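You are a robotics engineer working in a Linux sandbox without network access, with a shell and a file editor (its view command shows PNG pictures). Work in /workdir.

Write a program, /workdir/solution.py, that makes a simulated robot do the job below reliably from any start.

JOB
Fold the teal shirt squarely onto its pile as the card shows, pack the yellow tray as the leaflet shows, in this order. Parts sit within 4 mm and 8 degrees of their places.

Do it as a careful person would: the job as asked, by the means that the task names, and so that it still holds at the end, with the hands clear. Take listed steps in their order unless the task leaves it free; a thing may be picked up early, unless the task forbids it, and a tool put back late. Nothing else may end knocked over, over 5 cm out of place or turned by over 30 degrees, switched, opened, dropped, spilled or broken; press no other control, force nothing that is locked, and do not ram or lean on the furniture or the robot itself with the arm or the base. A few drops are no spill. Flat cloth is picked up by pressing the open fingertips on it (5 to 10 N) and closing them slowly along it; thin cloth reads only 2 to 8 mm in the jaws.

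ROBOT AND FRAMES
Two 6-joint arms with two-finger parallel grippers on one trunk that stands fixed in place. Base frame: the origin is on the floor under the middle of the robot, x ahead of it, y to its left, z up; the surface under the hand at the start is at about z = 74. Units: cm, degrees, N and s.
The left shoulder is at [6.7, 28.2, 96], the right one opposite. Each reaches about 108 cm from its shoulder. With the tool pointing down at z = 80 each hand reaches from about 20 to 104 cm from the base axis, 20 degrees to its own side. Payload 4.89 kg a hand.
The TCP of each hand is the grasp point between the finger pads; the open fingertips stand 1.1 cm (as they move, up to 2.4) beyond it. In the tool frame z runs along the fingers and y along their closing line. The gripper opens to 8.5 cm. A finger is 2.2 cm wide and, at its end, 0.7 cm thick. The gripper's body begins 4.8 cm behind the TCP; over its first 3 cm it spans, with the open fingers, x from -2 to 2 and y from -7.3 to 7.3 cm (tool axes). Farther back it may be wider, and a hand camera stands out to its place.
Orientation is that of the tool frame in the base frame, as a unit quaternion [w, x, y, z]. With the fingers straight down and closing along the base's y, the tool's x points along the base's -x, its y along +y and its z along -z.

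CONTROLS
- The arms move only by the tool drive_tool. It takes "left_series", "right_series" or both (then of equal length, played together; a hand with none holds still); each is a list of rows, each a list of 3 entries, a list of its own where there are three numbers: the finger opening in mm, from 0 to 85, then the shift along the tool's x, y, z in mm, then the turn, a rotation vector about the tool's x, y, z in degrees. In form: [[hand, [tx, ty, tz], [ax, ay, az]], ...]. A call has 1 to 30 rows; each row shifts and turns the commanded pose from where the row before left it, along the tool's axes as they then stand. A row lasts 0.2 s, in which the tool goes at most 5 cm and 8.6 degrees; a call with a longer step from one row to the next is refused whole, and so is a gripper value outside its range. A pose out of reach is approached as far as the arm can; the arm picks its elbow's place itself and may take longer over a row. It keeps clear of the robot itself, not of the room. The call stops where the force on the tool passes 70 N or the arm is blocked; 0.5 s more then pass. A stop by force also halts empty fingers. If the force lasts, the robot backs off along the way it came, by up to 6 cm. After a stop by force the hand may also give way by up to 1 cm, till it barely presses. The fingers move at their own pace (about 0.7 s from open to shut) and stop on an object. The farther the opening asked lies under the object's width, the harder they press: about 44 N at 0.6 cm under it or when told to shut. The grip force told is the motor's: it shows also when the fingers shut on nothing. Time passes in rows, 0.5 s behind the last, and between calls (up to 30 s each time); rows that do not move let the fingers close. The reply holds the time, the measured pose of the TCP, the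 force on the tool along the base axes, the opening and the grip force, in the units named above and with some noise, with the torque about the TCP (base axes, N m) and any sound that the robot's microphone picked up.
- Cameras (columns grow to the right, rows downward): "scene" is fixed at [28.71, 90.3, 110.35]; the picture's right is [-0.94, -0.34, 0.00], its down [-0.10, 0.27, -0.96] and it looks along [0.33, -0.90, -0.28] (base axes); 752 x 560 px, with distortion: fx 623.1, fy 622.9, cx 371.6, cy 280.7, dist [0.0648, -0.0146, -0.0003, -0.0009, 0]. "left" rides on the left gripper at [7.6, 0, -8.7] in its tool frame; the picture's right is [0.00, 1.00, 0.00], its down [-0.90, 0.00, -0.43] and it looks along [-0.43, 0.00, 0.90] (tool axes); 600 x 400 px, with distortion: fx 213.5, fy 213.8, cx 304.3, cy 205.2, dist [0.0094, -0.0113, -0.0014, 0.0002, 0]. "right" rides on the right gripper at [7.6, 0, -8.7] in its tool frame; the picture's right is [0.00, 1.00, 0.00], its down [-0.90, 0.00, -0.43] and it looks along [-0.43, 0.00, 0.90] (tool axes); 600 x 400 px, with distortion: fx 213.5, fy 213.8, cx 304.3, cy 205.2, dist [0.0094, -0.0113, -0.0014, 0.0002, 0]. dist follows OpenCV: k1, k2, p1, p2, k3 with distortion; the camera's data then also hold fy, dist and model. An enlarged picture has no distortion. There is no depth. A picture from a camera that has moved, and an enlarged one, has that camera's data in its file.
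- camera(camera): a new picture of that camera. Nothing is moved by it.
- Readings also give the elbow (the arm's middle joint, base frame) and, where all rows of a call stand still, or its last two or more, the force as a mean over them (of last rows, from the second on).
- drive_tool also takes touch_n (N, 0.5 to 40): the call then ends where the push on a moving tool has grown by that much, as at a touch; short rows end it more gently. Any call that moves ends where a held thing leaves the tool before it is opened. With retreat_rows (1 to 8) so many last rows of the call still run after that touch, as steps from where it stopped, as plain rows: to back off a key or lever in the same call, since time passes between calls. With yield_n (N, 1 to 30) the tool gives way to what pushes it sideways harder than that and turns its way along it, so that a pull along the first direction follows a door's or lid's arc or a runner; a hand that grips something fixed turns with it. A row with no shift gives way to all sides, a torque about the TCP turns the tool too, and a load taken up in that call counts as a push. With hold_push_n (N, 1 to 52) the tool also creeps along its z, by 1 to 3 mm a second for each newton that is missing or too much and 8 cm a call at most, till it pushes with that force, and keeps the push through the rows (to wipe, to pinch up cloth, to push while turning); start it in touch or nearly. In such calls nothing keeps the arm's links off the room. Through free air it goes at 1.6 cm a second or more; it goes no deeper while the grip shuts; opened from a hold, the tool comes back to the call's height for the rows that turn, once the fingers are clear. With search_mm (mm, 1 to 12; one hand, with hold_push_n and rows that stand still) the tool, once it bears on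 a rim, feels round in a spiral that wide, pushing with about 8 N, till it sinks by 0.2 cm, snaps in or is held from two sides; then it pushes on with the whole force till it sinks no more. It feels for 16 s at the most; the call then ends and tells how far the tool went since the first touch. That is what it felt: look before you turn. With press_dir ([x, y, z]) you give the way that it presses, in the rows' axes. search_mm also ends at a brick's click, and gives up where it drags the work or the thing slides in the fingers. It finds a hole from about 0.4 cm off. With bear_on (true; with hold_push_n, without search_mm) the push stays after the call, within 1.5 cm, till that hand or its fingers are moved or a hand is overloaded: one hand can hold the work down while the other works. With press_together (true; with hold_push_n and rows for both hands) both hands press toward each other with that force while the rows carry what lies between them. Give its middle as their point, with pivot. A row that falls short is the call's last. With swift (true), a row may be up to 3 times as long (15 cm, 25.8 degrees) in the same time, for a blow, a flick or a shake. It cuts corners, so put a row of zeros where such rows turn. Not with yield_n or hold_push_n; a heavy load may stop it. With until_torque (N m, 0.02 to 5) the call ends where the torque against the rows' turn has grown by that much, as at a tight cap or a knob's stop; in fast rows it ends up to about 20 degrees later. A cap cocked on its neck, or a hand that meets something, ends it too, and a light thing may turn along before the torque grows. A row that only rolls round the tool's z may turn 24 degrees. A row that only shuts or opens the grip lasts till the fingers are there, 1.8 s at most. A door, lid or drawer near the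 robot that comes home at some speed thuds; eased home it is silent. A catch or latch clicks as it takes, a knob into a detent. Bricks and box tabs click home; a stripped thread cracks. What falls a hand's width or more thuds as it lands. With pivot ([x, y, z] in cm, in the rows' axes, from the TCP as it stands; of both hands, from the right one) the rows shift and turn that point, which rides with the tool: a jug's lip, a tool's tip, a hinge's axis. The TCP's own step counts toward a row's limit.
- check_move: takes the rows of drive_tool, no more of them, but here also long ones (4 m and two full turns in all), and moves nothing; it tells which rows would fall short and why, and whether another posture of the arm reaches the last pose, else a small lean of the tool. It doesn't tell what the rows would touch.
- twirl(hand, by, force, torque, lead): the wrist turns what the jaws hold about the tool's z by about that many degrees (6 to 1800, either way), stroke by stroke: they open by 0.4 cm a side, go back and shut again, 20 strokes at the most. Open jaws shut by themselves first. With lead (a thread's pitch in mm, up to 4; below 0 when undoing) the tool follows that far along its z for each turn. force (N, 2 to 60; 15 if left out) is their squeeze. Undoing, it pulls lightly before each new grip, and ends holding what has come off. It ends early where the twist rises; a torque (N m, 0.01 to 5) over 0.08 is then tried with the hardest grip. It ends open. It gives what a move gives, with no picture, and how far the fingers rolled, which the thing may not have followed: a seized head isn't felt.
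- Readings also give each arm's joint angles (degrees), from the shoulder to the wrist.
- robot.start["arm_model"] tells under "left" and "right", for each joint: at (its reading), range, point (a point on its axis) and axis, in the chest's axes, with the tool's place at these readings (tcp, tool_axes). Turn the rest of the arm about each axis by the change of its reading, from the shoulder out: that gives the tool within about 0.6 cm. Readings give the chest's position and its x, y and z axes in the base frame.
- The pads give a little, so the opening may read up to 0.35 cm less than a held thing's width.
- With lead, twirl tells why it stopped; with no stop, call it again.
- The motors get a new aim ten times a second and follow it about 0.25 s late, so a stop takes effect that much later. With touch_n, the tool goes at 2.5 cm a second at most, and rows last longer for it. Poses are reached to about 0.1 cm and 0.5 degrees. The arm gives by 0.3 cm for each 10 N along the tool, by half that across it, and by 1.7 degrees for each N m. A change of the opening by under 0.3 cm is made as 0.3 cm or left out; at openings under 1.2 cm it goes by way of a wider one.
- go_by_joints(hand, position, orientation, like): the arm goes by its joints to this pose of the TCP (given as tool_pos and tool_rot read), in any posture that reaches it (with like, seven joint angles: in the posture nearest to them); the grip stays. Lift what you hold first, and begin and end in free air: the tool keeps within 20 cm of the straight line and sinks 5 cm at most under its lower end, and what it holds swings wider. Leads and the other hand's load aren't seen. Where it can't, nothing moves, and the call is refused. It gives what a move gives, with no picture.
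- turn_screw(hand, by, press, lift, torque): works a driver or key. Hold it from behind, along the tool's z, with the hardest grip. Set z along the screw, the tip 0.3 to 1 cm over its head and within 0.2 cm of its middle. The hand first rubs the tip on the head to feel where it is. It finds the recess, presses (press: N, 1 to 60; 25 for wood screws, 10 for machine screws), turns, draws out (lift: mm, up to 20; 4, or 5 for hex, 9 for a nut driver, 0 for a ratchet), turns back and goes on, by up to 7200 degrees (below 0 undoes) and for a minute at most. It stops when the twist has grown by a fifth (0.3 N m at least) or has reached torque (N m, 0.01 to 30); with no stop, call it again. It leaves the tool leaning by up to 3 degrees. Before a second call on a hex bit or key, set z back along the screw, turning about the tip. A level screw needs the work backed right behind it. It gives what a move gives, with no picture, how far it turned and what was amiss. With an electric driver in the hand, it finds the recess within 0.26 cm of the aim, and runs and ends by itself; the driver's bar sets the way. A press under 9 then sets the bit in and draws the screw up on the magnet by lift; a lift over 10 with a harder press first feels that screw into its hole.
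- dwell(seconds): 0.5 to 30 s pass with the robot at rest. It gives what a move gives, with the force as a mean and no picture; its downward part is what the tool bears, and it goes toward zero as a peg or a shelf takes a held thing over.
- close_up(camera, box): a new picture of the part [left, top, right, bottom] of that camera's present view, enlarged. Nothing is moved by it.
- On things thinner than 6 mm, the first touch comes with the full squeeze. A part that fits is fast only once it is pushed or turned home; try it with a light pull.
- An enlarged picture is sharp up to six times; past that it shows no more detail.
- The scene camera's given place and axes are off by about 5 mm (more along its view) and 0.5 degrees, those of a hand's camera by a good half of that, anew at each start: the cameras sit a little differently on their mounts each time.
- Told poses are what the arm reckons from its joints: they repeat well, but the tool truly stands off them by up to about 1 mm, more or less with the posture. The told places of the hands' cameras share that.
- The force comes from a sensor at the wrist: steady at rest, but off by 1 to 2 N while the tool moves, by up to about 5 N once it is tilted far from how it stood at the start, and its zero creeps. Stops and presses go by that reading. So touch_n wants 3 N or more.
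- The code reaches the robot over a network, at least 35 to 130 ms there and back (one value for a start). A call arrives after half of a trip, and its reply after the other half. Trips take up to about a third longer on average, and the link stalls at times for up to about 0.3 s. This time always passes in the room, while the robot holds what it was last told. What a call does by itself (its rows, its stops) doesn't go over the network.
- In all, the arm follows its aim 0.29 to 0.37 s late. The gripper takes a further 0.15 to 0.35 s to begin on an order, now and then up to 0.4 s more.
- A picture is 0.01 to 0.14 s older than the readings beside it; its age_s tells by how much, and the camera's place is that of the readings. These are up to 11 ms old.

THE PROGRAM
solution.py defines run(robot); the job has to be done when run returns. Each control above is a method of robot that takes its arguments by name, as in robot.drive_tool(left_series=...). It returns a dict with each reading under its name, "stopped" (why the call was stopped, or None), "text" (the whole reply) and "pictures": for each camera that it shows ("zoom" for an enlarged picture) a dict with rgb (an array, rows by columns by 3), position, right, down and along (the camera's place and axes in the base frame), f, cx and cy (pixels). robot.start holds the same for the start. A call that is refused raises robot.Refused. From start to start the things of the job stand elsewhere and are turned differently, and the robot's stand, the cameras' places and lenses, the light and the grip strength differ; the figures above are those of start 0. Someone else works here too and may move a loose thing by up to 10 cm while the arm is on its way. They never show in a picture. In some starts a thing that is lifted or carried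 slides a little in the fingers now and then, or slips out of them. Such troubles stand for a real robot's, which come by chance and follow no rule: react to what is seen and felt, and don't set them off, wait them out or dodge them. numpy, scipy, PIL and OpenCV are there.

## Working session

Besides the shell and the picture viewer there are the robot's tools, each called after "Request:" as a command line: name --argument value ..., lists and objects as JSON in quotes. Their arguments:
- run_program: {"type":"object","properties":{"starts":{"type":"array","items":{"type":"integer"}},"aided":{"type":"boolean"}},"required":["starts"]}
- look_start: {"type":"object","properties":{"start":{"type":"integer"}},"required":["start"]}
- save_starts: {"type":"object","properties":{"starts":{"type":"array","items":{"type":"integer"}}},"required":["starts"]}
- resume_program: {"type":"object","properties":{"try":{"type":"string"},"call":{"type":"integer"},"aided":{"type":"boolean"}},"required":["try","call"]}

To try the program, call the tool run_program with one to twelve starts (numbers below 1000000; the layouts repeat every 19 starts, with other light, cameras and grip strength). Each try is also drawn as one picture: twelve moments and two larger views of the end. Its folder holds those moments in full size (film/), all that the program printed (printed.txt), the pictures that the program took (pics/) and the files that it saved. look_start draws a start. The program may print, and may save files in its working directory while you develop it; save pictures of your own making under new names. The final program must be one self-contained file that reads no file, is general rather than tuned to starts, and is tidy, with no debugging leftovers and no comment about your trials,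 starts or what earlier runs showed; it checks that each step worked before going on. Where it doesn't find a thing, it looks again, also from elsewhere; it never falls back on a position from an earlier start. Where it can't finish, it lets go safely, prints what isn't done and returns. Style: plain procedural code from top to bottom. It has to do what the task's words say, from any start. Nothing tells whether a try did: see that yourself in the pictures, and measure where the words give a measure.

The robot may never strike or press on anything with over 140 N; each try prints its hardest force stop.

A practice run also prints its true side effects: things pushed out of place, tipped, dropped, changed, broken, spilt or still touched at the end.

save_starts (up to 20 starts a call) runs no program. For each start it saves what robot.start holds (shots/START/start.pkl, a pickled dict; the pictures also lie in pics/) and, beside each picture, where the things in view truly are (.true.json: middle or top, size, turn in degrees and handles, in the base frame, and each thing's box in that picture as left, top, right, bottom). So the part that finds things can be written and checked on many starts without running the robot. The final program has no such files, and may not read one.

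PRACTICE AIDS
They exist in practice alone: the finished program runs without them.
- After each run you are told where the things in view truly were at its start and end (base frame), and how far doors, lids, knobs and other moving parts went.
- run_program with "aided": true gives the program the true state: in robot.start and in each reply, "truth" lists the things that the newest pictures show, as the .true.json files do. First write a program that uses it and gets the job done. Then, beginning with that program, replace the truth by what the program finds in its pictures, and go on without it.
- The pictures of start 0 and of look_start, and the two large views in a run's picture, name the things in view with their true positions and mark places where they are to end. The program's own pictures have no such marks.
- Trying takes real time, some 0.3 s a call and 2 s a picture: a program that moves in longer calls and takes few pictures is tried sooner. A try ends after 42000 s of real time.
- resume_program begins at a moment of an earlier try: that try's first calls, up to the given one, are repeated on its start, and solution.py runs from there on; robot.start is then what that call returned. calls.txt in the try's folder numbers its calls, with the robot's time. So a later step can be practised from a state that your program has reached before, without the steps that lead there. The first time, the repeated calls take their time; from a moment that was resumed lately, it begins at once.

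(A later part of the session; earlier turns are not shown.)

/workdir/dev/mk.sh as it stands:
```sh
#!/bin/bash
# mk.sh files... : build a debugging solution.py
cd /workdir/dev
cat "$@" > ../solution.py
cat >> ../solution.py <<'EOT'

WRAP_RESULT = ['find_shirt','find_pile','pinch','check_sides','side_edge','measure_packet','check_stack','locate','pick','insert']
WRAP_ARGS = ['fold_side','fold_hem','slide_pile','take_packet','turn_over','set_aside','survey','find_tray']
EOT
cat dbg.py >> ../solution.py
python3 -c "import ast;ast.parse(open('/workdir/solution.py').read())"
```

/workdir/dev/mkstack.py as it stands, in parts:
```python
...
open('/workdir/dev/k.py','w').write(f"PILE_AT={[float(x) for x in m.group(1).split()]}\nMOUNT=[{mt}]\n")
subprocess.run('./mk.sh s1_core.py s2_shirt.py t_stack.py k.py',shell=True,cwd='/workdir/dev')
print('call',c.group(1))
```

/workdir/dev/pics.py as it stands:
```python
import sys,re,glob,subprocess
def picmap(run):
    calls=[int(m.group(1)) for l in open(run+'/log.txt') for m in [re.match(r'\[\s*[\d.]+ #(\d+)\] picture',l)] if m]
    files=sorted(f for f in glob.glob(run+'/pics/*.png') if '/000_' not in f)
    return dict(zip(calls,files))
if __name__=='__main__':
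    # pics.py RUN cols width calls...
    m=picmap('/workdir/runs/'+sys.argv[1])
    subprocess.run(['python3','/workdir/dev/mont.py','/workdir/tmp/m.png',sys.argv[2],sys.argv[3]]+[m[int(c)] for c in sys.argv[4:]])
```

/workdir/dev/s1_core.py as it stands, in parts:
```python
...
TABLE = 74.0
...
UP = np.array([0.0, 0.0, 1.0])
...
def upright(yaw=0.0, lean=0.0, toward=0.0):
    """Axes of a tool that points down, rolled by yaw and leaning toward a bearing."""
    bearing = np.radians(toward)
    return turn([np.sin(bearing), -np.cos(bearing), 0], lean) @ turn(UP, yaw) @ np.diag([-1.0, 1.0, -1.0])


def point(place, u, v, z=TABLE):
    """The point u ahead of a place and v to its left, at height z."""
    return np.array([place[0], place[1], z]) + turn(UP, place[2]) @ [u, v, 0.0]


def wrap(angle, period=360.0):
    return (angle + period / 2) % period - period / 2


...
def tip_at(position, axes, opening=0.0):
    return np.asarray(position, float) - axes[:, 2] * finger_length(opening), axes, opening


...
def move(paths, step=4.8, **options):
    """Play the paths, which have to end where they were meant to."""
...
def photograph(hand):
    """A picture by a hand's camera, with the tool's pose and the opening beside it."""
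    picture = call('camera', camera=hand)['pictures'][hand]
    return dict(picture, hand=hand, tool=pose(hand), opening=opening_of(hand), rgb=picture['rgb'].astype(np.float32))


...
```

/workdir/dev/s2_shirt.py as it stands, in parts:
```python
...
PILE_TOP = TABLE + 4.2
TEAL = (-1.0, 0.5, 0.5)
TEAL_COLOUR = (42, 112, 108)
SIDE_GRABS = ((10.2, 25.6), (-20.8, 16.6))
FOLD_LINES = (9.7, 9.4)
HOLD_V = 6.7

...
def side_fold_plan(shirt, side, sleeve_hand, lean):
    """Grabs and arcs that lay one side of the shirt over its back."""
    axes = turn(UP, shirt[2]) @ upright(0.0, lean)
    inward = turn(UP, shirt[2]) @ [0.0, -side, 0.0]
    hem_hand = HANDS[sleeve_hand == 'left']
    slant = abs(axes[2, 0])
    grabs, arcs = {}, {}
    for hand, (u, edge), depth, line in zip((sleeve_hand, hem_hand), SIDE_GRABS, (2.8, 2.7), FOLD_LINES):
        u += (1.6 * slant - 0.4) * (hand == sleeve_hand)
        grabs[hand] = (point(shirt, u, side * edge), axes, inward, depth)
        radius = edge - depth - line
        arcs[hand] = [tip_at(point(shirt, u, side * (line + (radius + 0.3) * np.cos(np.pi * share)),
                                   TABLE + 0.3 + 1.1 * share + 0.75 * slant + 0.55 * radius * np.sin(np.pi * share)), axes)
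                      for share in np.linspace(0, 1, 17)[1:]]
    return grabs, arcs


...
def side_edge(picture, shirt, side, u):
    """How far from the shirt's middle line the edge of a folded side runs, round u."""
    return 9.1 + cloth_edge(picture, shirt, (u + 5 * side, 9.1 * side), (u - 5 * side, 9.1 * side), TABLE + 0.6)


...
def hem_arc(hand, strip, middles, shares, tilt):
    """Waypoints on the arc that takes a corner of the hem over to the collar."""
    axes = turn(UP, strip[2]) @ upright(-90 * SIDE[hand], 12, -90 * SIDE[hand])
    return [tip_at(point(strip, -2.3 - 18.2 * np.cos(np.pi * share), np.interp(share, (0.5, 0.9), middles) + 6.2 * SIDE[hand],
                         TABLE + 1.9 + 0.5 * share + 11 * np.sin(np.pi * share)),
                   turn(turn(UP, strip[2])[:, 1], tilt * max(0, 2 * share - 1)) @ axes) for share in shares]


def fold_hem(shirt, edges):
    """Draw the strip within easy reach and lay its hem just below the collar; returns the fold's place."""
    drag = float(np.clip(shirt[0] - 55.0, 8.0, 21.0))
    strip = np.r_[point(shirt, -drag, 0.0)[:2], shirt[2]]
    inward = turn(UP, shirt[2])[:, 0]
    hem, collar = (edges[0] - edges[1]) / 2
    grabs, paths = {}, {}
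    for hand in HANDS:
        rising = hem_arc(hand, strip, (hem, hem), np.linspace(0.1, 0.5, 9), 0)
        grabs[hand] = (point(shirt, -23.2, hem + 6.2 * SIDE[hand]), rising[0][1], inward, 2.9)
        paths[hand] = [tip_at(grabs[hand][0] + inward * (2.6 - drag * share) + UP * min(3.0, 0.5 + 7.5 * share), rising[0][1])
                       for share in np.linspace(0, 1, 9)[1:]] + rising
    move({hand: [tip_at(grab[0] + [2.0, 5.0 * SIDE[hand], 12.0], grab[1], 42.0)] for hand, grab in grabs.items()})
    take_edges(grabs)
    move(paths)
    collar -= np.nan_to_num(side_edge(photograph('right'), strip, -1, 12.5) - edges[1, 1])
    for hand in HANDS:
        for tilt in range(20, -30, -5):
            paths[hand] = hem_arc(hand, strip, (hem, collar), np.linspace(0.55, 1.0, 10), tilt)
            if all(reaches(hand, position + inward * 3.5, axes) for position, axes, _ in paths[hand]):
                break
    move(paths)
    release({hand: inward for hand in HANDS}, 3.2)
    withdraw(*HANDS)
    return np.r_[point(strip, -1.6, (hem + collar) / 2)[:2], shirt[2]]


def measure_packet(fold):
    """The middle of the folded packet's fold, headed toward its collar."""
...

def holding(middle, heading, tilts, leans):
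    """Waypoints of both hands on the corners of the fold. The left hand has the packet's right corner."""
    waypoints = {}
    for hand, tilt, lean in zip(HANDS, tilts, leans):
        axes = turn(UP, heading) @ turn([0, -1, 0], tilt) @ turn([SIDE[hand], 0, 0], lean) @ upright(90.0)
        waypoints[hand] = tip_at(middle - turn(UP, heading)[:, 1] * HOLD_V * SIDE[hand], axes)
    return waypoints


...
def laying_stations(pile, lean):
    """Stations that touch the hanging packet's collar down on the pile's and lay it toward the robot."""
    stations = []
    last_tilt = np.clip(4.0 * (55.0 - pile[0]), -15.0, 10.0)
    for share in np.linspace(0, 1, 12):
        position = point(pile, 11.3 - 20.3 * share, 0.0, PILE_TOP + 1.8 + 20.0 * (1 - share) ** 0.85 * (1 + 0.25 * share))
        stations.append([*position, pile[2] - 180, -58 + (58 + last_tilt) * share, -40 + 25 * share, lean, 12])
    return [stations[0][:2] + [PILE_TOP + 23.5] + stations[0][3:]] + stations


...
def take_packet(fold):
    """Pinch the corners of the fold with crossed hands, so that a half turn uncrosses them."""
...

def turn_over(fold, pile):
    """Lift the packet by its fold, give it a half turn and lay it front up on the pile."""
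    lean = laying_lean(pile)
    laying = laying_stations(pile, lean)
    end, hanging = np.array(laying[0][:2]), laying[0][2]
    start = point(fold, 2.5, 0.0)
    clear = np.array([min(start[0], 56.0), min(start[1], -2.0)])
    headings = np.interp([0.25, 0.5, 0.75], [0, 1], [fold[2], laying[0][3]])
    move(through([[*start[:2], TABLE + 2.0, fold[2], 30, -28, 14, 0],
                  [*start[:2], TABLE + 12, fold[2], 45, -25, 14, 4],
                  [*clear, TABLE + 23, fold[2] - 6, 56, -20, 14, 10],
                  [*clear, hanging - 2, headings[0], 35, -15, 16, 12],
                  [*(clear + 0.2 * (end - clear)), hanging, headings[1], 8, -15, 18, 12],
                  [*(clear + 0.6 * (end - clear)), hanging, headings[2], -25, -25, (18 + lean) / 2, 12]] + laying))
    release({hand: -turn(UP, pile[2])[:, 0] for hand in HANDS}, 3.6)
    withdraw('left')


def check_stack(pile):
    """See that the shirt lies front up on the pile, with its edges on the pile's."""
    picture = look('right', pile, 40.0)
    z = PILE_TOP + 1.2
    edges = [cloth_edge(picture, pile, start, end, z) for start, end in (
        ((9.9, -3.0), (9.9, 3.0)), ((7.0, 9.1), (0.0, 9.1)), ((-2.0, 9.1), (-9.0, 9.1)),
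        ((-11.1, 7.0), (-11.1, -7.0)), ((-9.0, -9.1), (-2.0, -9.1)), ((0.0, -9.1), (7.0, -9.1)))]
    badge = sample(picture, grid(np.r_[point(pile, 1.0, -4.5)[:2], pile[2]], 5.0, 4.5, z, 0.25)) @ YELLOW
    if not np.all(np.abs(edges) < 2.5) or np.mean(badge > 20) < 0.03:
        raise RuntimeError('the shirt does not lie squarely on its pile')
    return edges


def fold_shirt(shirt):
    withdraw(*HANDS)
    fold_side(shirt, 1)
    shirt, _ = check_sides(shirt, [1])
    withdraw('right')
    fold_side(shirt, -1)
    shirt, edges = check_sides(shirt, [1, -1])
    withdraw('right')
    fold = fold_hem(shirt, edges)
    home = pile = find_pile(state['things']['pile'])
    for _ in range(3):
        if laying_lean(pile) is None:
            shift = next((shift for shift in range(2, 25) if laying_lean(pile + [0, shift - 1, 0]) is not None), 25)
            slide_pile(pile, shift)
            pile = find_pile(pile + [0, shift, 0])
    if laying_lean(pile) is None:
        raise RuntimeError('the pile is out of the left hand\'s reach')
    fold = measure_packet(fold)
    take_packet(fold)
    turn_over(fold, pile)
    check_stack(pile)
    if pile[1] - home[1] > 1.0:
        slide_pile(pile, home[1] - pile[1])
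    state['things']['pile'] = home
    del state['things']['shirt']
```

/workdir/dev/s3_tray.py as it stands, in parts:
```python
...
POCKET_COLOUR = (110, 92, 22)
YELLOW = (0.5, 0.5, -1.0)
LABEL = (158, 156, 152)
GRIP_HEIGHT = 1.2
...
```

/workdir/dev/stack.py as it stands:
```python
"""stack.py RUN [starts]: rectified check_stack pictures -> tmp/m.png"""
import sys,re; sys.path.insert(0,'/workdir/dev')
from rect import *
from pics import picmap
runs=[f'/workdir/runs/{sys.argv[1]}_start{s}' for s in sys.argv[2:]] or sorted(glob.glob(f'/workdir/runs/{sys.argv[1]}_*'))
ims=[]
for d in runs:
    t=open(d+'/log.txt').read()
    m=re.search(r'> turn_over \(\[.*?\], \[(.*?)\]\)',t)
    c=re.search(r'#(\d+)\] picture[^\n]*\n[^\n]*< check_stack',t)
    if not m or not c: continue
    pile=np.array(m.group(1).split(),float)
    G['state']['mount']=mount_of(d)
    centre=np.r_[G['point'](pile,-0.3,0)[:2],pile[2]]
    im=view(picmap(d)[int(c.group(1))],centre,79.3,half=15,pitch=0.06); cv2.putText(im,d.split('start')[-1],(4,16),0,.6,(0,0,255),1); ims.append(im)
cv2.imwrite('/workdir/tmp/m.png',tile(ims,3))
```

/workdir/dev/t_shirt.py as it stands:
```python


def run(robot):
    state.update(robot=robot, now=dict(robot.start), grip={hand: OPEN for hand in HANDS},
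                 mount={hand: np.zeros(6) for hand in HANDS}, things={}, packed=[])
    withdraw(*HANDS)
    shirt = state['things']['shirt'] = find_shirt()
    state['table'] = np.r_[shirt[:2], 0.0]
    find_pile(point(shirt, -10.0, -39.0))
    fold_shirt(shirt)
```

View /workdir/tmp/m.png

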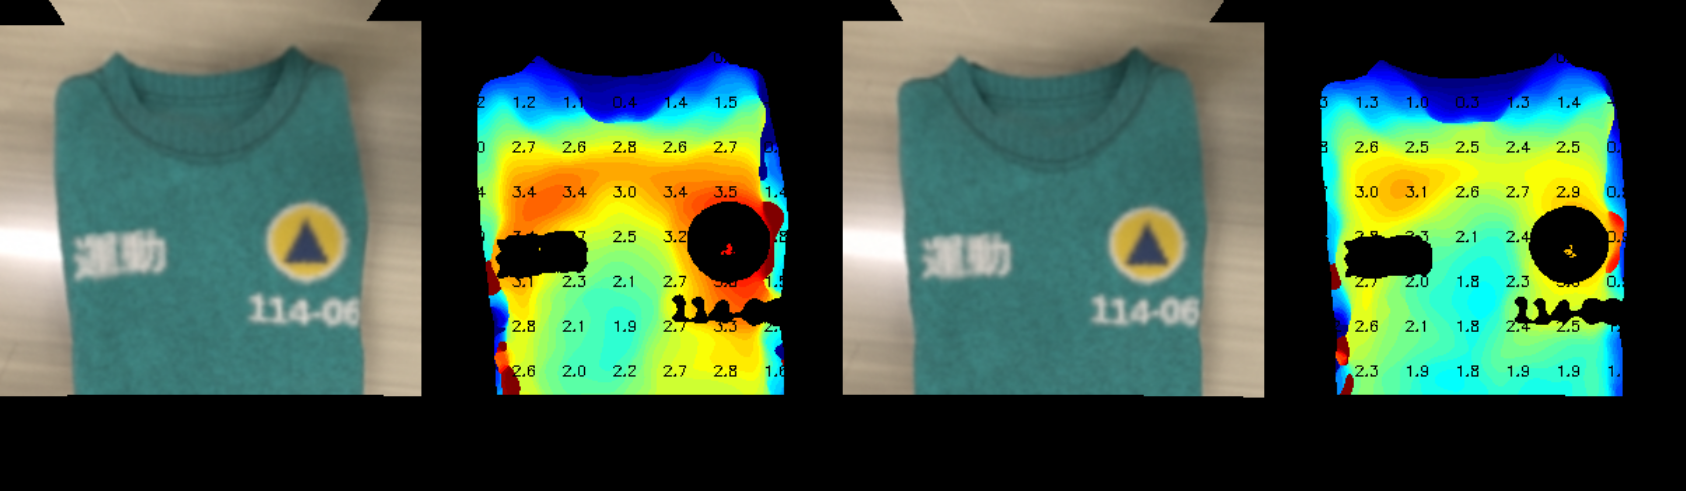

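```bash
cd /workdir/dev; python3 - <<'EOT'
s=open('s2_shirt.py').read()
s=s.replace('''def holding(middle, heading, tilts, leans):''','''def press_creases(middle, base):
    """Pat the folded shirt down along its edges with the right fingertips."""
    path = []
    for u, v, roll in PATS:
        spot = point(middle, u, v, base + PAT_HEIGHT)
        yaw = wrap(middle[2] + roll, 180.0) if not roll else middle[2] + (90.0 if middle[2] < 0 else -90.0)
        axes = upright(yaw)
        path += [tip_at(spot + UP * height, axes, 40.0) for height in (3.8, 1.9, 0.6, 0.0, 0.0, 1.9, 3.8)]
    move({'right': [tip_at(path[0][0] + UP * 6, path[0][1], 40.0)] + path})


def holding(middle, heading, tilts, leans):''')
s=s.replace('''    fold = measure_packet(fold)
    take_packet(fold)''','''    if PRESS_FIRST:
        fold = measure_packet(fold)
        press_creases(np.r_[point(fold, 11.0, 0.0)[:2], fold[2]], TABLE)
    fold = measure_packet(fold)
    take_packet(fold)''')
s=s.replace('''    turn_over(fold, pile)
    check_stack(pile)''','''    turn_over(fold, pile)
    check_stack(pile)
    press_creases(pile + 0.0, PILE_TOP)
    check_stack(pile)''')
open('s2_shirt.py','w').write(s)
EOT
cat > k.py <<'EOT'
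FOLD_LINES = (9.2, 9.5)
PRESS_FIRST = True
PAT_HEIGHT = 1.0
PATS = [(5.5, 6.8, 90), (-1.2, 6.8, 90), (-7.3, 6.8, 90), (-7.3, 0.0, 90), (-7.3, -6.8, 90), (-1.2, -6.8, 90), (5.5, -6.8, 90)]
EOT
./mk.sh s1_core.py s2_shirt.py s3_tray.py t_shirt.py k.py
```

```text
(no output)
```

Request:
run_program --starts '[9,10,22,2]' --aided true

```text
start 9: the program ran to its end; ended at 206 s after 77 calls; force stops 0; side effects: none; picture: runs/022_start9/film.png
truly, at the start (base frame, cm): teal sports shirt middle [75.2, -4.1, 74.2], its own corners (two of the hem, then the upper outer ends) [[52.7, -21.5, 74.2], [51.5, 11.7, 74.2], [85.7, 21.5, 74.4], [87.5, -28.9, 74.3]], the middle of its top edge [95.5, -3.4, 74.2], 100% lying open; sports tray middle [67.2, 22.6, 74.6], turned -84.0 degrees; sock roll middle [93.7, 26.3, 75.7], turned -49.0 degrees; wristband middle [70.3, 49.6, 75.6], turned -157.0 degrees; pin tin middle [79.0, 39.3, 75.3], turned 170.0 degrees; swim cap box middle [83.4, 48.7, 75.3], turned 52.0 degrees; lace packet middle [86.2, -49.4, 75.2], turned -80.0 degrees; whistle box middle [98.9, -45.1, 75.3], turned 170.0 degrees
truly, at the end (base frame, cm): teal sports shirt middle [65.0, -43.7, 79.3], its own corners (two of the hem, then the upper outer ends) [[73.9, -38.2, 78.6], [72.2, -48.5, 78.6], [70.2, -39.1, 79.6], [70.9, -46.0, 78.9]], the middle of its top edge [77.1, -41.8, 78.3], 30% lying open; sports tray middle [67.2, 22.6, 74.6], turned -84.0 degrees; sock roll middle [93.7, 26.3, 75.7], turned -49.0 degrees; wristband middle [70.3, 49.6, 75.6], turned -157.0 degrees; pin tin middle [79.0, 39.3, 75.3], turned 170.0 degrees; swim cap box middle [83.4, 48.7, 75.3], turned 52.0 degrees; lace packet middle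 [86.2, -49.4, 75.2], turned -80.0 degrees; whistle box middle [98.9, -45.1, 75.3], turned 170.0 degrees; folded sports shirt middle [66.5, -44.4, 77.1], turned -82.0 degrees; folded sports shirt middle [66.5, -43.6, 75.0], turned -84.0 degrees

start 10: the program ran to its end; ended at 228 s after 85 calls; force stops 0; side effects: none; picture: runs/022_start10/film.png
truly, at the start (base frame, cm): teal sports shirt middle [82.4, -5.0, 74.2], its own corners (two of the hem, then the upper outer ends) [[59.2, -21.7, 74.2], [59.3, 11.6, 74.2], [93.9, 20.2, 74.3], [93.9, -30.3, 74.3]], the middle of its top edge [102.7, -5.0, 74.2], 100% lying open; sports tray middle [68.6, 31.2, 74.6], turned -100.0 degrees; sock roll middle [83.7, 22.3, 75.7], turned -83.0 degrees; wristband middle [95.9, 41.2, 75.6], turned -166.0 degrees; pin tin middle [85.5, 45.3, 75.3], turned -91.0 degrees; swim cap box middle [95.9, 30.7, 75.3], turned -67.0 degrees; lace packet middle [98.0, -40.7, 75.2], turned 120.0 degrees; whistle box middle [99.9, -55.8, 75.3], turned -79.0 degrees; folded sports shirt middle [74.9, -44.2, 77.1], turned -109.0 degrees; folded sports shirt middle [74.8, -43.6, 75.0], turned -112.0 degrees
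truly, at the end (base frame, cm): teal sports shirt middle [72.7, -42.8, 79.3], its own corners (two of the hem, then the upper outer ends) [[81.1, -42.6, 78.5], [78.6, -50.0, 78.3], [77.7, -40.1, 79.5], [76.6, -48.9, 79.3]], the middle of its top edge [84.5, -46.9, 78.3], 29% lying open; sports tray middle [68.6, 31.2, 74.6], turned -100.0 degrees; sock roll middle [83.7, 22.3, 75.7], turned -83.0 degrees; wristband middle [95.9, 41.2, 75.6], turned -166.0 degrees; pin tin middle [85.5, 45.3, 75.3], turned -91.0 degrees; swim cap box middle [95.9, 30.7, 75.3], turned -67.0 degrees; lace packet middle [98.0, -40.7, 75.2], turned 120.0 degrees; whistle box middle [99.9, -55.8, 75.3], turned -79.0 degrees; folded sports shirt middle [74.7, -43.6, 77.1], turned -109.0 degrees; folded sports shirt middle [74.8, -43.4, 75.0], turned -108.0 degrees; folding card middle [115.4, -19.0, 87.3], turned -90.0 degrees

start 22: the program ran to its end; ended at 196 s after 77 calls; force stops 0; side effects: none; picture: runs/022_start22/film.png
truly, at the start (base frame, cm): teal sports shirt middle [67.4, 5.0, 74.2], its own corners (two of the hem, then the upper outer ends) [[44.2, -11.7, 74.2], [44.3, 21.6, 74.2], [78.9, 30.2, 74.3], [78.9, -20.3, 74.3]], the middle of its top edge [87.7, 5.0, 74.2], 100% lying open; sports tray middle [56.1, 39.1, 74.6], turned 25.0 degrees; sock roll middle [73.9, 37.7, 75.7], turned 88.0 degrees; wristband middle [75.2, 49.0, 75.6], turned 49.0 degrees; pin tin middle [73.3, 60.8, 75.3], turned -150.0 degrees; swim cap box middle [82.6, 36.4, 75.3], turned 150.0 degrees; lace packet middle [82.6, -42.5, 75.2], turned 26.0 degrees; whistle box middle [83.0, -29.9, 75.3], turned -91.0 degrees; folded sports shirt middle [60.9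, -32.5, 77.1], turned -84.0 degrees; folded sports shirt middle [60.9, -31.8, 75.0], turned -87.0 degrees; tray leaflet middle [98.9, 44.2, 87.3], turned -89.0 degrees
truly, at the end (base frame, cm): teal sports shirt middle [58.6, -32.4, 79.4], its own corners (two of the hem, then the upper outer ends) [[66.1, -28.5, 78.3], [66.2, -36.4, 78.5], [64.1, -26.9, 79.7], [64.9, -36.8, 79.5]], the middle of its top edge [71.2, -30.9, 78.3], 29% lying open; sports tray middle [56.1, 39.1, 74.6], turned 25.0 degrees; sock roll middle [73.9, 37.7, 75.7], turned 88.0 degrees; wristband middle [75.2, 49.0, 75.6], turned 49.0 degrees; pin tin middle [73.3, 60.8, 75.3], turned -150.0 degrees; swim cap box middle [82.6, 36.4, 75.3], turned 150.0 degrees; lace packet middle [82.6, -42.5, 75.2], turned 26.0 degrees; whistle box middle [83.0, -29.9, 75.3], turned -91.0 degrees; folded sports shirt middle [60.9, -32.5, 77.1], turned -84.0 degrees; folded sports shirt middle [60.9, -31.8, 75.0], turned -87.0 degrees

start 2: the program ran to its end; ended at 197 s after 79 calls; force stops 0; side effects: none; picture: runs/022_start2/film.png
truly, at the start (base frame, cm): teal sports shirt middle [77.4, 0.0, 74.2], its own corners (two of the hem, then the upper outer ends) [[54.2, -16.7, 74.2], [54.3, 16.6, 74.2], [88.9, 25.2, 74.3], [88.9, -25.3, 74.3]], the middle of its top edge [97.7, 0.0, 74.2], 100% lying open; sports tray middle [61.9, 47.6, 74.6], turned -10.0 degrees; sock roll middle [78.1, 49.6, 75.7], turned 24.0 degrees; wristband middle [91.3, 46.7, 75.6], turned 16.0 degrees; pin tin middle [74.9, 32.5, 75.3], turned -3.0 degrees; swim cap box middle [88.4, 34.5, 75.3], turned -14.0 degrees; lace packet middle [87.7, -32.0, 75.2], turned 57.0 degrees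; whistle box middle [83.9, -41.2, 75.3], turned -115.0 degrees
truly, at the end (base frame, cm): teal sports shirt middle [63.0, -42.4, 79.3], its own corners (two of the hem, then the upper outer ends) [[70.8, -37.8, 78.5], [71.1, -47.5, 78.6], [67.2, -37.2, 79.8], [67.2, -45.7, 79.0]], the middle of its top edge [75.4, -41.2, 78.3], 30% lying open; sports tray middle [61.9, 47.6, 74.6], turned -10.0 degrees; sock roll middle [78.1, 49.6, 75.7], turned 24.0 degrees; wristband middle [91.3, 46.7, 75.6], turned 16.0 degrees; pin tin middle [74.9, 32.5, 75.3], turned -3.0 degrees; swim cap box middle [88.4, 34.5, 75.3], turned -14.0 degrees; lace packet middle [87.7, -32.0, 75.2], turned 57.0 degrees; whistle box middle [83.9, -41.2, 75.3], turned -115.0 degrees; folded sports shirt middle [65.5, -42.6, 77.1], turned -86.0 degrees; folded sports shirt middle [65.6, -42.1, 75.0], turned -89.0 degrees
```

```bash
cd /workdir; grep -h -E "SHIRT|NOTE.*(reach|passes|blocked)|Error" runs/022_*/log.txt | cut -c14-330 | sed 's/own.*neck/neck/'
```

```text
SHIRT measure_packet top 3.5 mid [-1.2, 0.1, 1.3] corners [[10.5, 7.5, 0.3], [10.0, -8.0, 0.3], [-10.7, 8.4, 2.1], [-10.8, -8.0, 2.2]] neck [10.4, 0.3, 0.2]
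SHIRT measure_packet top 3.1 mid [-1.0, 0.2, 1.2] corners [[10.1, 8.1, 0.6], [10.1, -7.9, 0.3], [-10.6, 8.5, 1.9], [-10.8, -8.0, 1.7]] neck [10.6, 0.3, 0.2]
SHIRT check_stack top 3.4 mid [-2.1, 0.1, 1.3] corners [[9.0, 9.9, 0.7], [9.9, -8.2, 0.6], [-11.8, 7.7, 2.3], [-11.6, -8.3, 2.4]] neck [10.1, -0.1, 0.1]
SHIRT check_stack top 3.0 mid [-2.1, 0.1, 1.1] corners [[8.8, 10.0, 0.4], [10.0, -8.1, 0.7], [-12.1, 7.7, 1.5], [-11.9, -8.0, 1.5]] neck [10.2, 0.0, 0.1]
SHIRT measure_packet top 4.7 mid [-1.4, 0.2, 1.3] corners [[9.7, 8.3, 0.5], [8.8, -8.8, 0.9], [-10.8, 8.6, 1.6], [-10.4, -7.7, 1.8]] neck [9.8, 0.1, 0.2]
SHIRT measure_packet top 3.4 mid [-1.1, 0.1, 1.1] corners [[10.2, 7.8, 0.1], [8.9, -9.2, 0.9], [-10.4, 8.7, 1.2], [-10.5, -7.7, 2.0]] neck [10.1, -0.3, 0.2]
SHIRT check_stack top 3.4 mid [-2.5, 0.3, 1.3] corners [[8.0, 10.6, 0.1], [9.6, -8.3, 1.2], [-12.1, 7.8, 1.5], [-11.3, -8.9, 2.2]] neck [9.9, 0.7, 0.1]
SHIRT check_stack top 2.9 mid [-2.5, 0.4, 1.1] corners [[8.2, 10.6, 0.0], [9.4, -8.4, 0.8], [-12.2, 8.1, 1.3], [-11.2, -8.8, 2.0]] neck [10.0, 0.7, 0.1]
SHIRT measure_packet top 4.0 mid [-1.1, 0.0, 1.3] corners [[10.3, 7.9, 1.1], [10.3, -8.1, 0.5], [-10.7, 8.2, 0.4], [-10.8, -8.4, 1.7]] neck [10.6, 0.1, 0.2]
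SHIRT measure_packet top 3.5 mid [-0.9, 0.0, 1.2] corners [[10.7, 7.8, 0.9], [10.3, -8.3, 0.5], [-10.2, 8.6, 0.5], [-10.9, -8.1, 1.0]] neck [10.9, -0.1, 0.2]
SHIRT check_stack top 3.4 mid [-2.2, 0.3, 1.4] corners [[9.7, 9.5, 1.4], [10.2, -8.6, 0.5], [-12.2, 7.9, 2.3], [-11.9, -7.8, 2.2]] neck [10.4, 0.6, 0.1]
SHIRT check_stack top 3.0 mid [-2.3, 0.3, 1.2] corners [[9.5, 9.5, 1.5], [10.1, -8.7, 0.6], [-12.0, 8.0, 2.2], [-12.3, -7.8, 1.6]] neck [10.4, 0.5, 0.1]
SHIRT measure_packet top 3.9 mid [-1.0, 0.1, 1.2] corners [[10.5, 8.1, 0.5], [10.4, -8.3, 0.5], [-11.1, 8.3, 1.7], [-10.5, -8.4, 0.4]] neck [10.7, -0.1, 0.2]
SHIRT measure_packet top 3.7 mid [-0.6, 0.1, 1.1] corners [[10.9, 7.9, 0.2], [10.6, -8.4, 0.4], [-10.7, 8.4, 1.6], [-10.3, -8.4, 0.2]] neck [11.1, -0.3, 0.2]
SHIRT check_stack top 3.4 mid [-1.4, 0.8, 1.3] corners [[9.1, 10.9, 0.1], [9.8, -9.0, 0.5], [-10.8, 8.5, 0.9], [-11.3, -7.6, 2.9]] neck [10.9, 1.1, 0.1]
SHIRT check_stack top 2.9 mid [-1.4, 0.9, 1.1] corners [[9.0, 10.9, -0.8], [9.8, -9.0, 0.6], [-10.8, 8.8, 0.8], [-12.2, -7.0, 2.1]] neck [10.9, 1.1, 0.1]
```

```bash
cd /workdir/dev; python3 - <<'EOT'
s=open('s2_shirt.py').read()
s=s.replace('FOLD_LINES = (9.7, 9.4)\n','# Where each side is folded, at sleeve and hem. The second side relaxes at its shoulder when the shirt is turned over.\nFOLD_LINES = {1: (9.5, 9.6), -1: (8.4, 9.6)}\n')
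s=s.replace('(2.8, 2.7), FOLD_LINES):','(2.8, 2.7), FOLD_LINES[side]):')
s=s.replace('''    hem, collar = (edges[0] - edges[1]) / 2
''','''    hem = (edges[0, 0] - edges[1, 0]) / 2
''')
s=s.replace('''    collar -= np.nan_to_num(side_edge(photograph('right'), strip, -1, 12.5) - edges[1, 1])
''','''    collar = np.nan_to_num(edges[1, 1] - side_edge(photograph('right'), strip, -1, 12.5))
''')
s=s.replace("point(strip, -2.3 - 18.2 * np.cos(np.pi * share)","point(strip, -1.95 - 18.55 * np.cos(np.pi * share)")
s=s.replace("point(strip, -1.6, (hem + collar) / 2)","point(strip, -1.2, (hem + collar) / 2)")
s=s.replace("point(pile, 11.3 - 20.3 * share,","point(pile, 11.4 - 19.9 * share,")
a=s.index('def press_creases'); b=s.index('def holding')
s=s[:a]+s[b:]
s=s.replace('''def check_stack(pile):''','''def press_creases(pile):
    """Pat the shirt on the pile down along its folds with the right fingertips."""
    axes = upright(wrap(pile[2] + 90.0, 180.0))
    spots = [(5.0, 6.6), (-1.4, 6.6), (-7.2, 6.6), (-7.2, 0.0), (-7.2, -6.6), (-1.4, -6.6), (5.0, -6.6), (2.5, 0.0)]
    move({'right': [tip_at(point(pile, *spots[0], PILE_TOP + 11.0), axes, 40.0)]
          + [tip_at(point(pile, u, v, PILE_TOP + height), axes, 40.0) for u, v in spots for height in (4.8, 2.8, 1.5, 0.9, 0.9, 4.8)]})


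def check_stack(pile):''')
s=s.replace('''    if PRESS_FIRST:
        fold = measure_packet(fold)
        press_creases(np.r_[point(fold, 11.0, 0.0)[:2], fold[2]], TABLE)
''','')
s=s.replace('''    check_stack(pile)
    press_creases(pile + 0.0, PILE_TOP)
''','''    press_creases(pile)
''')
s=s.replace("TEAL = (-1.0, 0.5, 0.5)\n","TEAL = (-1.0, 0.5, 0.5)\nYELLOW = (0.5, 0.5, -1.0)\n")
open('s2_shirt.py','w').write(s)
t=open('s3_tray.py').read().replace("YELLOW = (0.5, 0.5, -1.0)\n","")
open('s3_tray.py','w').write(t)
EOT
./mk.sh s1_core.py s2_shirt.py t_shirt.py
```

```text
(no output)
```

Request:
run_program --starts '[9,10,22,2,12,15]' --aided true

```text
start 9: the program ran to its end; ended at 179 s after 70 calls; force stops 0; side effects: none; picture: runs/023_start9/film.png
truly, at the start (base frame, cm): teal sports shirt middle [75.2, -4.1, 74.2], its own corners (two of the hem, then the upper outer ends) [[52.7, -21.5, 74.2], [51.5, 11.7, 74.2], [85.7, 21.5, 74.4], [87.5, -28.9, 74.3]], the middle of its top edge [95.5, -3.4, 74.2], 100% lying open; sports tray middle [67.2, 22.6, 74.6], turned -84.0 degrees; sock roll middle [93.7, 26.3, 75.7], turned -49.0 degrees; wristband middle [70.3, 49.6, 75.6], turned -157.0 degrees; pin tin middle [79.0, 39.3, 75.3], turned 170.0 degrees; swim cap box middle [83.4, 48.7, 75.3], turned 52.0 degrees; lace packet middle [86.2, -49.4, 75.2], turned -80.0 degrees; whistle box middle [98.9, -45.1, 75.3], turned 170.0 degrees
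truly, at the end (base frame, cm): teal sports shirt middle [64.2, -44.7, 79.4], its own corners (two of the hem, then the upper outer ends) [[73.1, -39.1, 78.6], [72.7, -47.9, 78.4], [66.9, -39.8, 79.7], [68.6, -50.9, 79.1]], the middle of its top edge [75.8, -42.8, 78.3], 28% lying open; sports tray middle [67.2, 22.6, 74.6], turned -84.0 degrees; sock roll middle [93.7, 26.3, 75.7], turned -49.0 degrees; wristband middle [70.3, 49.6, 75.6], turned -157.0 degrees; pin tin middle [79.0, 39.3, 75.3], turned 170.0 degrees; swim cap box middle [83.4, 48.7, 75.3], turned 52.0 degrees; lace packet middle [86.2, -49.4, 75.2], turned -80.0 degrees; whistle box middle [98.9, -45.1, 75.3], turned 170.0 degrees; folded sports shirt middle [66.5, -44.4, 77.1], turned -82.0 degrees; folded sports shirt middle [66.5, -43.6, 75.0], turned -84.0 degrees

start 10: the program ran to its end; ended at 218 s after 78 calls; force stops 0; side effects: none; picture: runs/023_start10/film.png
truly, at the start (base frame, cm): teal sports shirt middle [82.4, -5.0, 74.2], its own corners (two of the hem, then the upper outer ends) [[59.2, -21.7, 74.2], [59.3, 11.6, 74.2], [93.9, 20.2, 74.3], [93.9, -30.3, 74.3]], the middle of its top edge [102.7, -5.0, 74.2], 100% lying open; sports tray middle [68.6, 31.2, 74.6], turned -100.0 degrees; sock roll middle [83.7, 22.3, 75.7], turned -83.0 degrees; wristband middle [95.9, 41.2, 75.6], turned -166.0 degrees; pin tin middle [85.5, 45.3, 75.3], turned -91.0 degrees; swim cap box middle [95.9, 30.7, 75.3], turned -67.0 degrees; lace packet middle [98.0, -40.7, 75.2], turned 120.0 degrees; whistle box middle [99.9, -55.8, 75.3], turned -79.0 degrees; folded sports shirt middle [74.9, -44.2, 77.1], turned -109.0 degrees; folded sports shirt middle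 [74.8, -43.6, 75.0], turned -112.0 degrees
truly, at the end (base frame, cm): teal sports shirt middle [73.1, -43.2, 79.4], its own corners (two of the hem, then the upper outer ends) [[82.0, -43.7, 79.1], [78.5, -50.3, 78.6], [79.1, -40.8, 79.5], [77.0, -49.8, 79.7]], the middle of its top edge [84.6, -46.9, 78.3], 27% lying open; sports tray middle [68.6, 31.2, 74.6], turned -100.0 degrees; sock roll middle [83.7, 22.3, 75.7], turned -83.0 degrees; wristband middle [95.9, 41.2, 75.6], turned -166.0 degrees; pin tin middle [85.5, 45.3, 75.3], turned -91.0 degrees; swim cap box middle [95.9, 30.7, 75.3], turned -67.0 degrees; lace packet middle [98.0, -40.7, 75.2], turned 120.0 degrees; whistle box middle [99.9, -55.8, 75.3], turned -79.0 degrees; folded sports shirt middle [74.7, -43.5, 77.1], turned -109.0 degrees; folded sports shirt middle [74.7, -43.4, 75.0], turned -109.0 degrees; folding card middle [115.4, -19.0, 87.3], turned -90.0 degrees

start 22: the program ran to its end; ended at 177 s after 70 calls; force stops 0; side effects: none; picture: runs/023_start22/film.png
truly, at the start (base frame, cm): teal sports shirt middle [67.4, 5.0, 74.2], its own corners (two of the hem, then the upper outer ends) [[44.2, -11.7, 74.2], [44.3, 21.6, 74.2], [78.9, 30.2, 74.3], [78.9, -20.3, 74.3]], the middle of its top edge [87.7, 5.0, 74.2], 100% lying open; sports tray middle [56.1, 39.1, 74.6], turned 25.0 degrees; sock roll middle [73.9, 37.7, 75.7], turned 88.0 degrees; wristband middle [75.2, 49.0, 75.6], turned 49.0 degrees; pin tin middle [73.3, 60.8, 75.3], turned -150.0 degrees; swim cap box middle [82.6, 36.4, 75.3], turned 150.0 degrees; lace packet middle [82.6, -42.5, 75.2], turned 26.0 degrees; whistle box middle [83.0, -29.9, 75.3], turned -91.0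 degrees; folded sports shirt middle [60.9, -32.5, 77.1], turned -84.0 degrees; folded sports shirt middle [60.9, -31.8, 75.0], turned -87.0 degrees; tray leaflet middle [98.9, 44.2, 87.3], turned -89.0 degrees
truly, at the end (base frame, cm): teal sports shirt middle [59.1, -32.7, 79.3], its own corners (two of the hem, then the upper outer ends) [[67.3, -27.6, 78.4], [66.3, -36.7, 78.3], [63.3, -28.2, 79.4], [65.4, -37.8, 80.0]], the middle of its top edge [71.0, -31.7, 78.3], 28% lying open; sports tray middle [56.1, 39.1, 74.6], turned 25.0 degrees; sock roll middle [73.9, 37.7, 75.7], turned 88.0 degrees; wristband middle [75.2, 49.0, 75.6], turned 49.0 degrees; pin tin middle [73.3, 60.8, 75.3], turned -150.0 degrees; swim cap box middle [82.6, 36.4, 75.3], turned 150.0 degrees; lace packet middle [82.6, -42.5, 75.2], turned 26.0 degrees; whistle box middle [83.0, -29.9, 75.3], turned -91.0 degrees; folded sports shirt middle [60.9, -32.5, 77.1], turned -84.0 degrees; folded sports shirt middle [60.9, -31.8, 75.0], turned -87.0 degrees

start 2: the program ran to its end; ended at 175 s after 72 calls; force stops 0; side effects: none; picture: runs/023_start2/film.png
truly, at the start (base frame, cm): teal sports shirt middle [77.4, 0.0, 74.2], its own corners (two of the hem, then the upper outer ends) [[54.2, -16.7, 74.2], [54.3, 16.6, 74.2], [88.9, 25.2, 74.3], [88.9, -25.3, 74.3]], the middle of its top edge [97.7, 0.0, 74.2], 100% lying open; sports tray middle [61.9, 47.6, 74.6], turned -10.0 degrees; sock roll middle [78.1, 49.6, 75.7], turned 24.0 degrees; wristband middle [91.3, 46.7, 75.6], turned 16.0 degrees; pin tin middle [74.9, 32.5, 75.3], turned -3.0 degrees; swim cap box middle [88.4, 34.5, 75.3], turned -14.0 degrees; lace packet middle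 [87.7, -32.0, 75.2], turned 57.0 degrees; whistle box middle [83.9, -41.2, 75.3], turned -115.0 degrees
truly, at the end (base frame, cm): teal sports shirt middle [63.6, -43.0, 79.3], its own corners (two of the hem, then the upper outer ends) [[73.5, -37.8, 78.6], [71.3, -47.3, 78.7], [68.1, -38.9, 79.6], [68.3, -48.3, 79.4]], the middle of its top edge [75.2, -42.4, 78.3], 28% lying open; sports tray middle [61.9, 47.6, 74.6], turned -10.0 degrees; sock roll middle [78.1, 49.6, 75.7], turned 24.0 degrees; wristband middle [91.3, 46.7, 75.6], turned 16.0 degrees; pin tin middle [74.9, 32.5, 75.3], turned -3.0 degrees; swim cap box middle [88.4, 34.5, 75.3], turned -14.0 degrees; lace packet middle [87.7, -32.0, 75.2], turned 57.0 degrees; whistle box middle [83.9, -41.2, 75.3], turned -115.0 degrees; folded sports shirt middle [65.5, -42.6, 77.1], turned -86.0 degrees; folded sports shirt middle [65.6, -42.1, 75.0], turned -89.0 degrees

start 12: the program ran to its end; ended at 183 s after 70 calls; force stops 0; side effects: none; picture: runs/023_start12/film.png
truly, at the start (base frame, cm): teal sports shirt middle [67.4, 0.0, 74.2], its own corners (two of the hem, then the upper outer ends) [[44.2, -16.7, 74.2], [44.3, 16.6, 74.2], [78.9, 25.2, 74.3], [78.9, -25.3, 74.3]], the middle of its top edge [87.7, 0.0, 74.2], 100% lying open; sports tray middle [54.2, 35.5, 74.6], turned -104.0 degrees; sock roll middle [69.5, 33.0, 75.7], turned -87.0 degrees; wristband middle [76.2, 47.0, 75.6], turned -166.0 degrees; pin tin middle [76.7, 39.0, 75.3], turned 173.0 degrees; swim cap box middle [57.2, 56.2, 75.3], turned 8.0 degrees; lace packet middle [83.7, -42.2, 75.2], turned -150.0 degrees; whistle box middle [76.5, -54.4, 75.3], turned -66.0 degrees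; folded sports shirt middle [56.6, -36.4, 77.1], turned -93.0 degrees; folded sports shirt middle [56.5, -36.4, 75.0], turned -96.0 degrees; tray leaflet middle [99.8, 38.8, 87.3], turned -91.0 degrees
truly, at the end (base frame, cm): teal sports shirt middle [55.6, -36.0, 79.4], its own corners (two of the hem, then the upper outer ends) [[66.5, -30.9, 78.3], [62.9, -42.6, 78.3], [60.5, -31.0, 80.3], [60.9, -41.6, 79.6]], the middle of its top edge [67.1, -36.0, 78.3], 27% lying open; sports tray middle [54.2, 35.5, 74.6], turned -104.0 degrees; sock roll middle [69.5, 33.0, 75.7], turned -87.0 degrees; wristband middle [76.2, 47.0, 75.6], turned -166.0 degrees; pin tin middle [76.7, 39.0, 75.3], turned 173.0 degrees; swim cap box middle [57.2, 56.2, 75.3], turned 8.0 degrees; lace packet middle [83.7, -42.2, 75.2], turned -150.0 degrees; whistle box middle [76.5, -54.4, 75.3], turned -66.0 degrees; folded sports shirt middle [56.6, -36.4, 77.1], turned -93.0 degrees; folded sports shirt middle [56.5, -36.4, 75.0], turned -96.0 degrees

start 15: the program ran to its end; ended at 79 s after 37 calls; force stops 0; side effects: none; picture: runs/023_start15/film.png
truly, at the start (base frame, cm): teal sports shirt middle [67.4, -10.0, 74.2], its own corners (two of the hem, then the upper outer ends) [[44.2, -26.7, 74.2], [44.3, 6.6, 74.2], [78.9, 15.2, 74.3], [78.9, -35.3, 74.3]], the middle of its top edge [87.7, -10.0, 74.2], 100% lying open; sports tray middle [57.8, 32.1, 74.6], turned -100.0 degrees; sock roll middle [66.5, 15.3, 75.7], turned 90.0 degrees; wristband middle [72.9, 30.9, 75.6], turned -180.0 degrees; pin tin middle [76.5, 44.2, 75.3], turned 89.0 degrees; swim cap box middle [82.9, 31.6, 75.3], turned -63.0 degrees; lace packet middle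 [84.7, -45.3, 75.2], turned 147.0 degrees; whistle box middle [83.6, -56.8, 75.3], turned 22.0 degrees; folded sports shirt middle [59.5, -53.7, 77.1], turned -94.0 degrees; folded sports shirt middle [59.3, -53.8, 75.0], turned -97.0 degrees; folding card middle [100.6, -29.4, 87.3], turned -90.0 degrees
truly, at the end (base frame, cm): teal sports shirt middle [67.0, -9.5, 74.7], its own corners (two of the hem, then the upper outer ends) [[44.1, -13.2, 75.1], [44.6, -7.0, 75.5], [77.8, -13.0, 75.5], [78.1, -1.1, 75.9]], the middle of its top edge [87.2, -10.4, 74.2], 49% lying open; sports tray middle [57.8, 32.1, 74.6], turned -100.0 degrees; sock roll middle [66.5, 15.3, 75.7], turned 90.0 degrees; wristband middle [72.9, 30.9, 75.6], turned -180.0 degrees; pin tin middle [76.5, 44.2, 75.3], turned 89.0 degrees; swim cap box middle [82.9, 31.6, 75.3], turned -63.0 degrees; lace packet middle [84.7, -45.3, 75.2], turned 147.0 degrees; whistle box middle [83.6, -56.8, 75.3], turned 22.0 degrees
EXC RuntimeError('a side of the shirt did not stay folded')
```

```bash
cd /workdir; grep -h -E "SHIRT|NOTE.*(reach|passes|blocked)|Error" runs/023_*/log.txt | cut -c14-330 | sed 's/own.*neck/neck/'; python3 dev/stack.py 023
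```

```text
SHIRT measure_packet top 4.0 mid [-1.3, 0.3, 1.3] corners [[10.0, 7.9, 1.1], [9.6, -8.0, 0.7], [-10.8, 8.6, 2.7], [-10.9, -8.0, 1.5]] neck [10.1, 0.1, 0.2]
SHIRT check_stack top 3.1 mid [-1.6, -0.1, 1.2] corners [[9.7, 9.1, 0.7], [9.9, -9.0, 0.5], [-11.7, 7.8, 1.7], [-11.2, -8.6, 1.9]] neck [10.4, 0.1, 0.1]
SHIRT measure_packet top 3.8 mid [-1.4, 0.4, 1.3] corners [[9.4, 8.3, 0.4], [9.0, -8.5, 2.7], [-11.3, 8.1, 1.3], [-10.6, -7.3, 1.3]] neck [9.8, 0.1, 0.2]
SHIRT check_stack top 3.3 mid [-1.0, 0.3, 1.2] corners [[8.5, 9.9, 0.7], [10.1, -8.2, 0.5], [-11.0, 7.4, 1.9], [-11.1, -7.5, 1.2]] neck [10.5, 0.9, 0.1]
timeError('a side of the shirt did not stay folded')
 a side of the shirt did not stay folded
SHIRT measure_packet top 3.7 mid [-1.1, 0.3, 1.2] corners [[9.3, 9.3, 0.7], [9.5, -9.1, 2.2], [-11.1, 9.1, 1.2], [-10.4, -8.7, 0.8]] neck [10.1, 0.2, 0.2]
SHIRT check_stack top 2.8 mid [-1.9, -0.3, 1.1] corners [[9.5, 8.6, 1.1], [8.1, -10.6, 0.8], [-10.7, 8.8, 0.8], [-12.3, -8.3, 1.5]] neck [9.7, -0.5, 0.1]
SHIRT measure_packet top 3.8 mid [-1.2, 0.5, 1.3] corners [[10.0, 8.3, 0.6], [8.6, -8.9, 2.0], [-10.9, 8.2, 2.7], [-10.2, -8.0, 1.4]] neck [10.3, 0.1, 0.2]
SHIRT check_stack top 3.3 mid [-1.8, -0.0, 1.1] corners [[9.3, 8.7, 0.7], [9.1, -9.4, 0.6], [-11.3, 8.0, 1.7], [-11.8, -8.2, 1.7]] neck [10.1, -0.3, 0.1]
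SHIRT measure_packet top 3.6 mid [-1.1, 0.5, 1.2] corners [[9.6, 9.1, 0.8], [8.9, -9.0, 3.1], [-10.6, 9.1, 1.3], [-10.4, -8.2, 0.6]] neck [10.2, -0.1, 0.2]
SHIRT check_stack top 3.0 mid [-2.3, 0.0, 1.2] corners [[9.4, 8.4, 0.7], [8.7, -8.8, 0.7], [-11.4, 8.4, 1.9], [-12.3, -8.1, 1.4]] neck [9.4, 0.3, 0.1]
```

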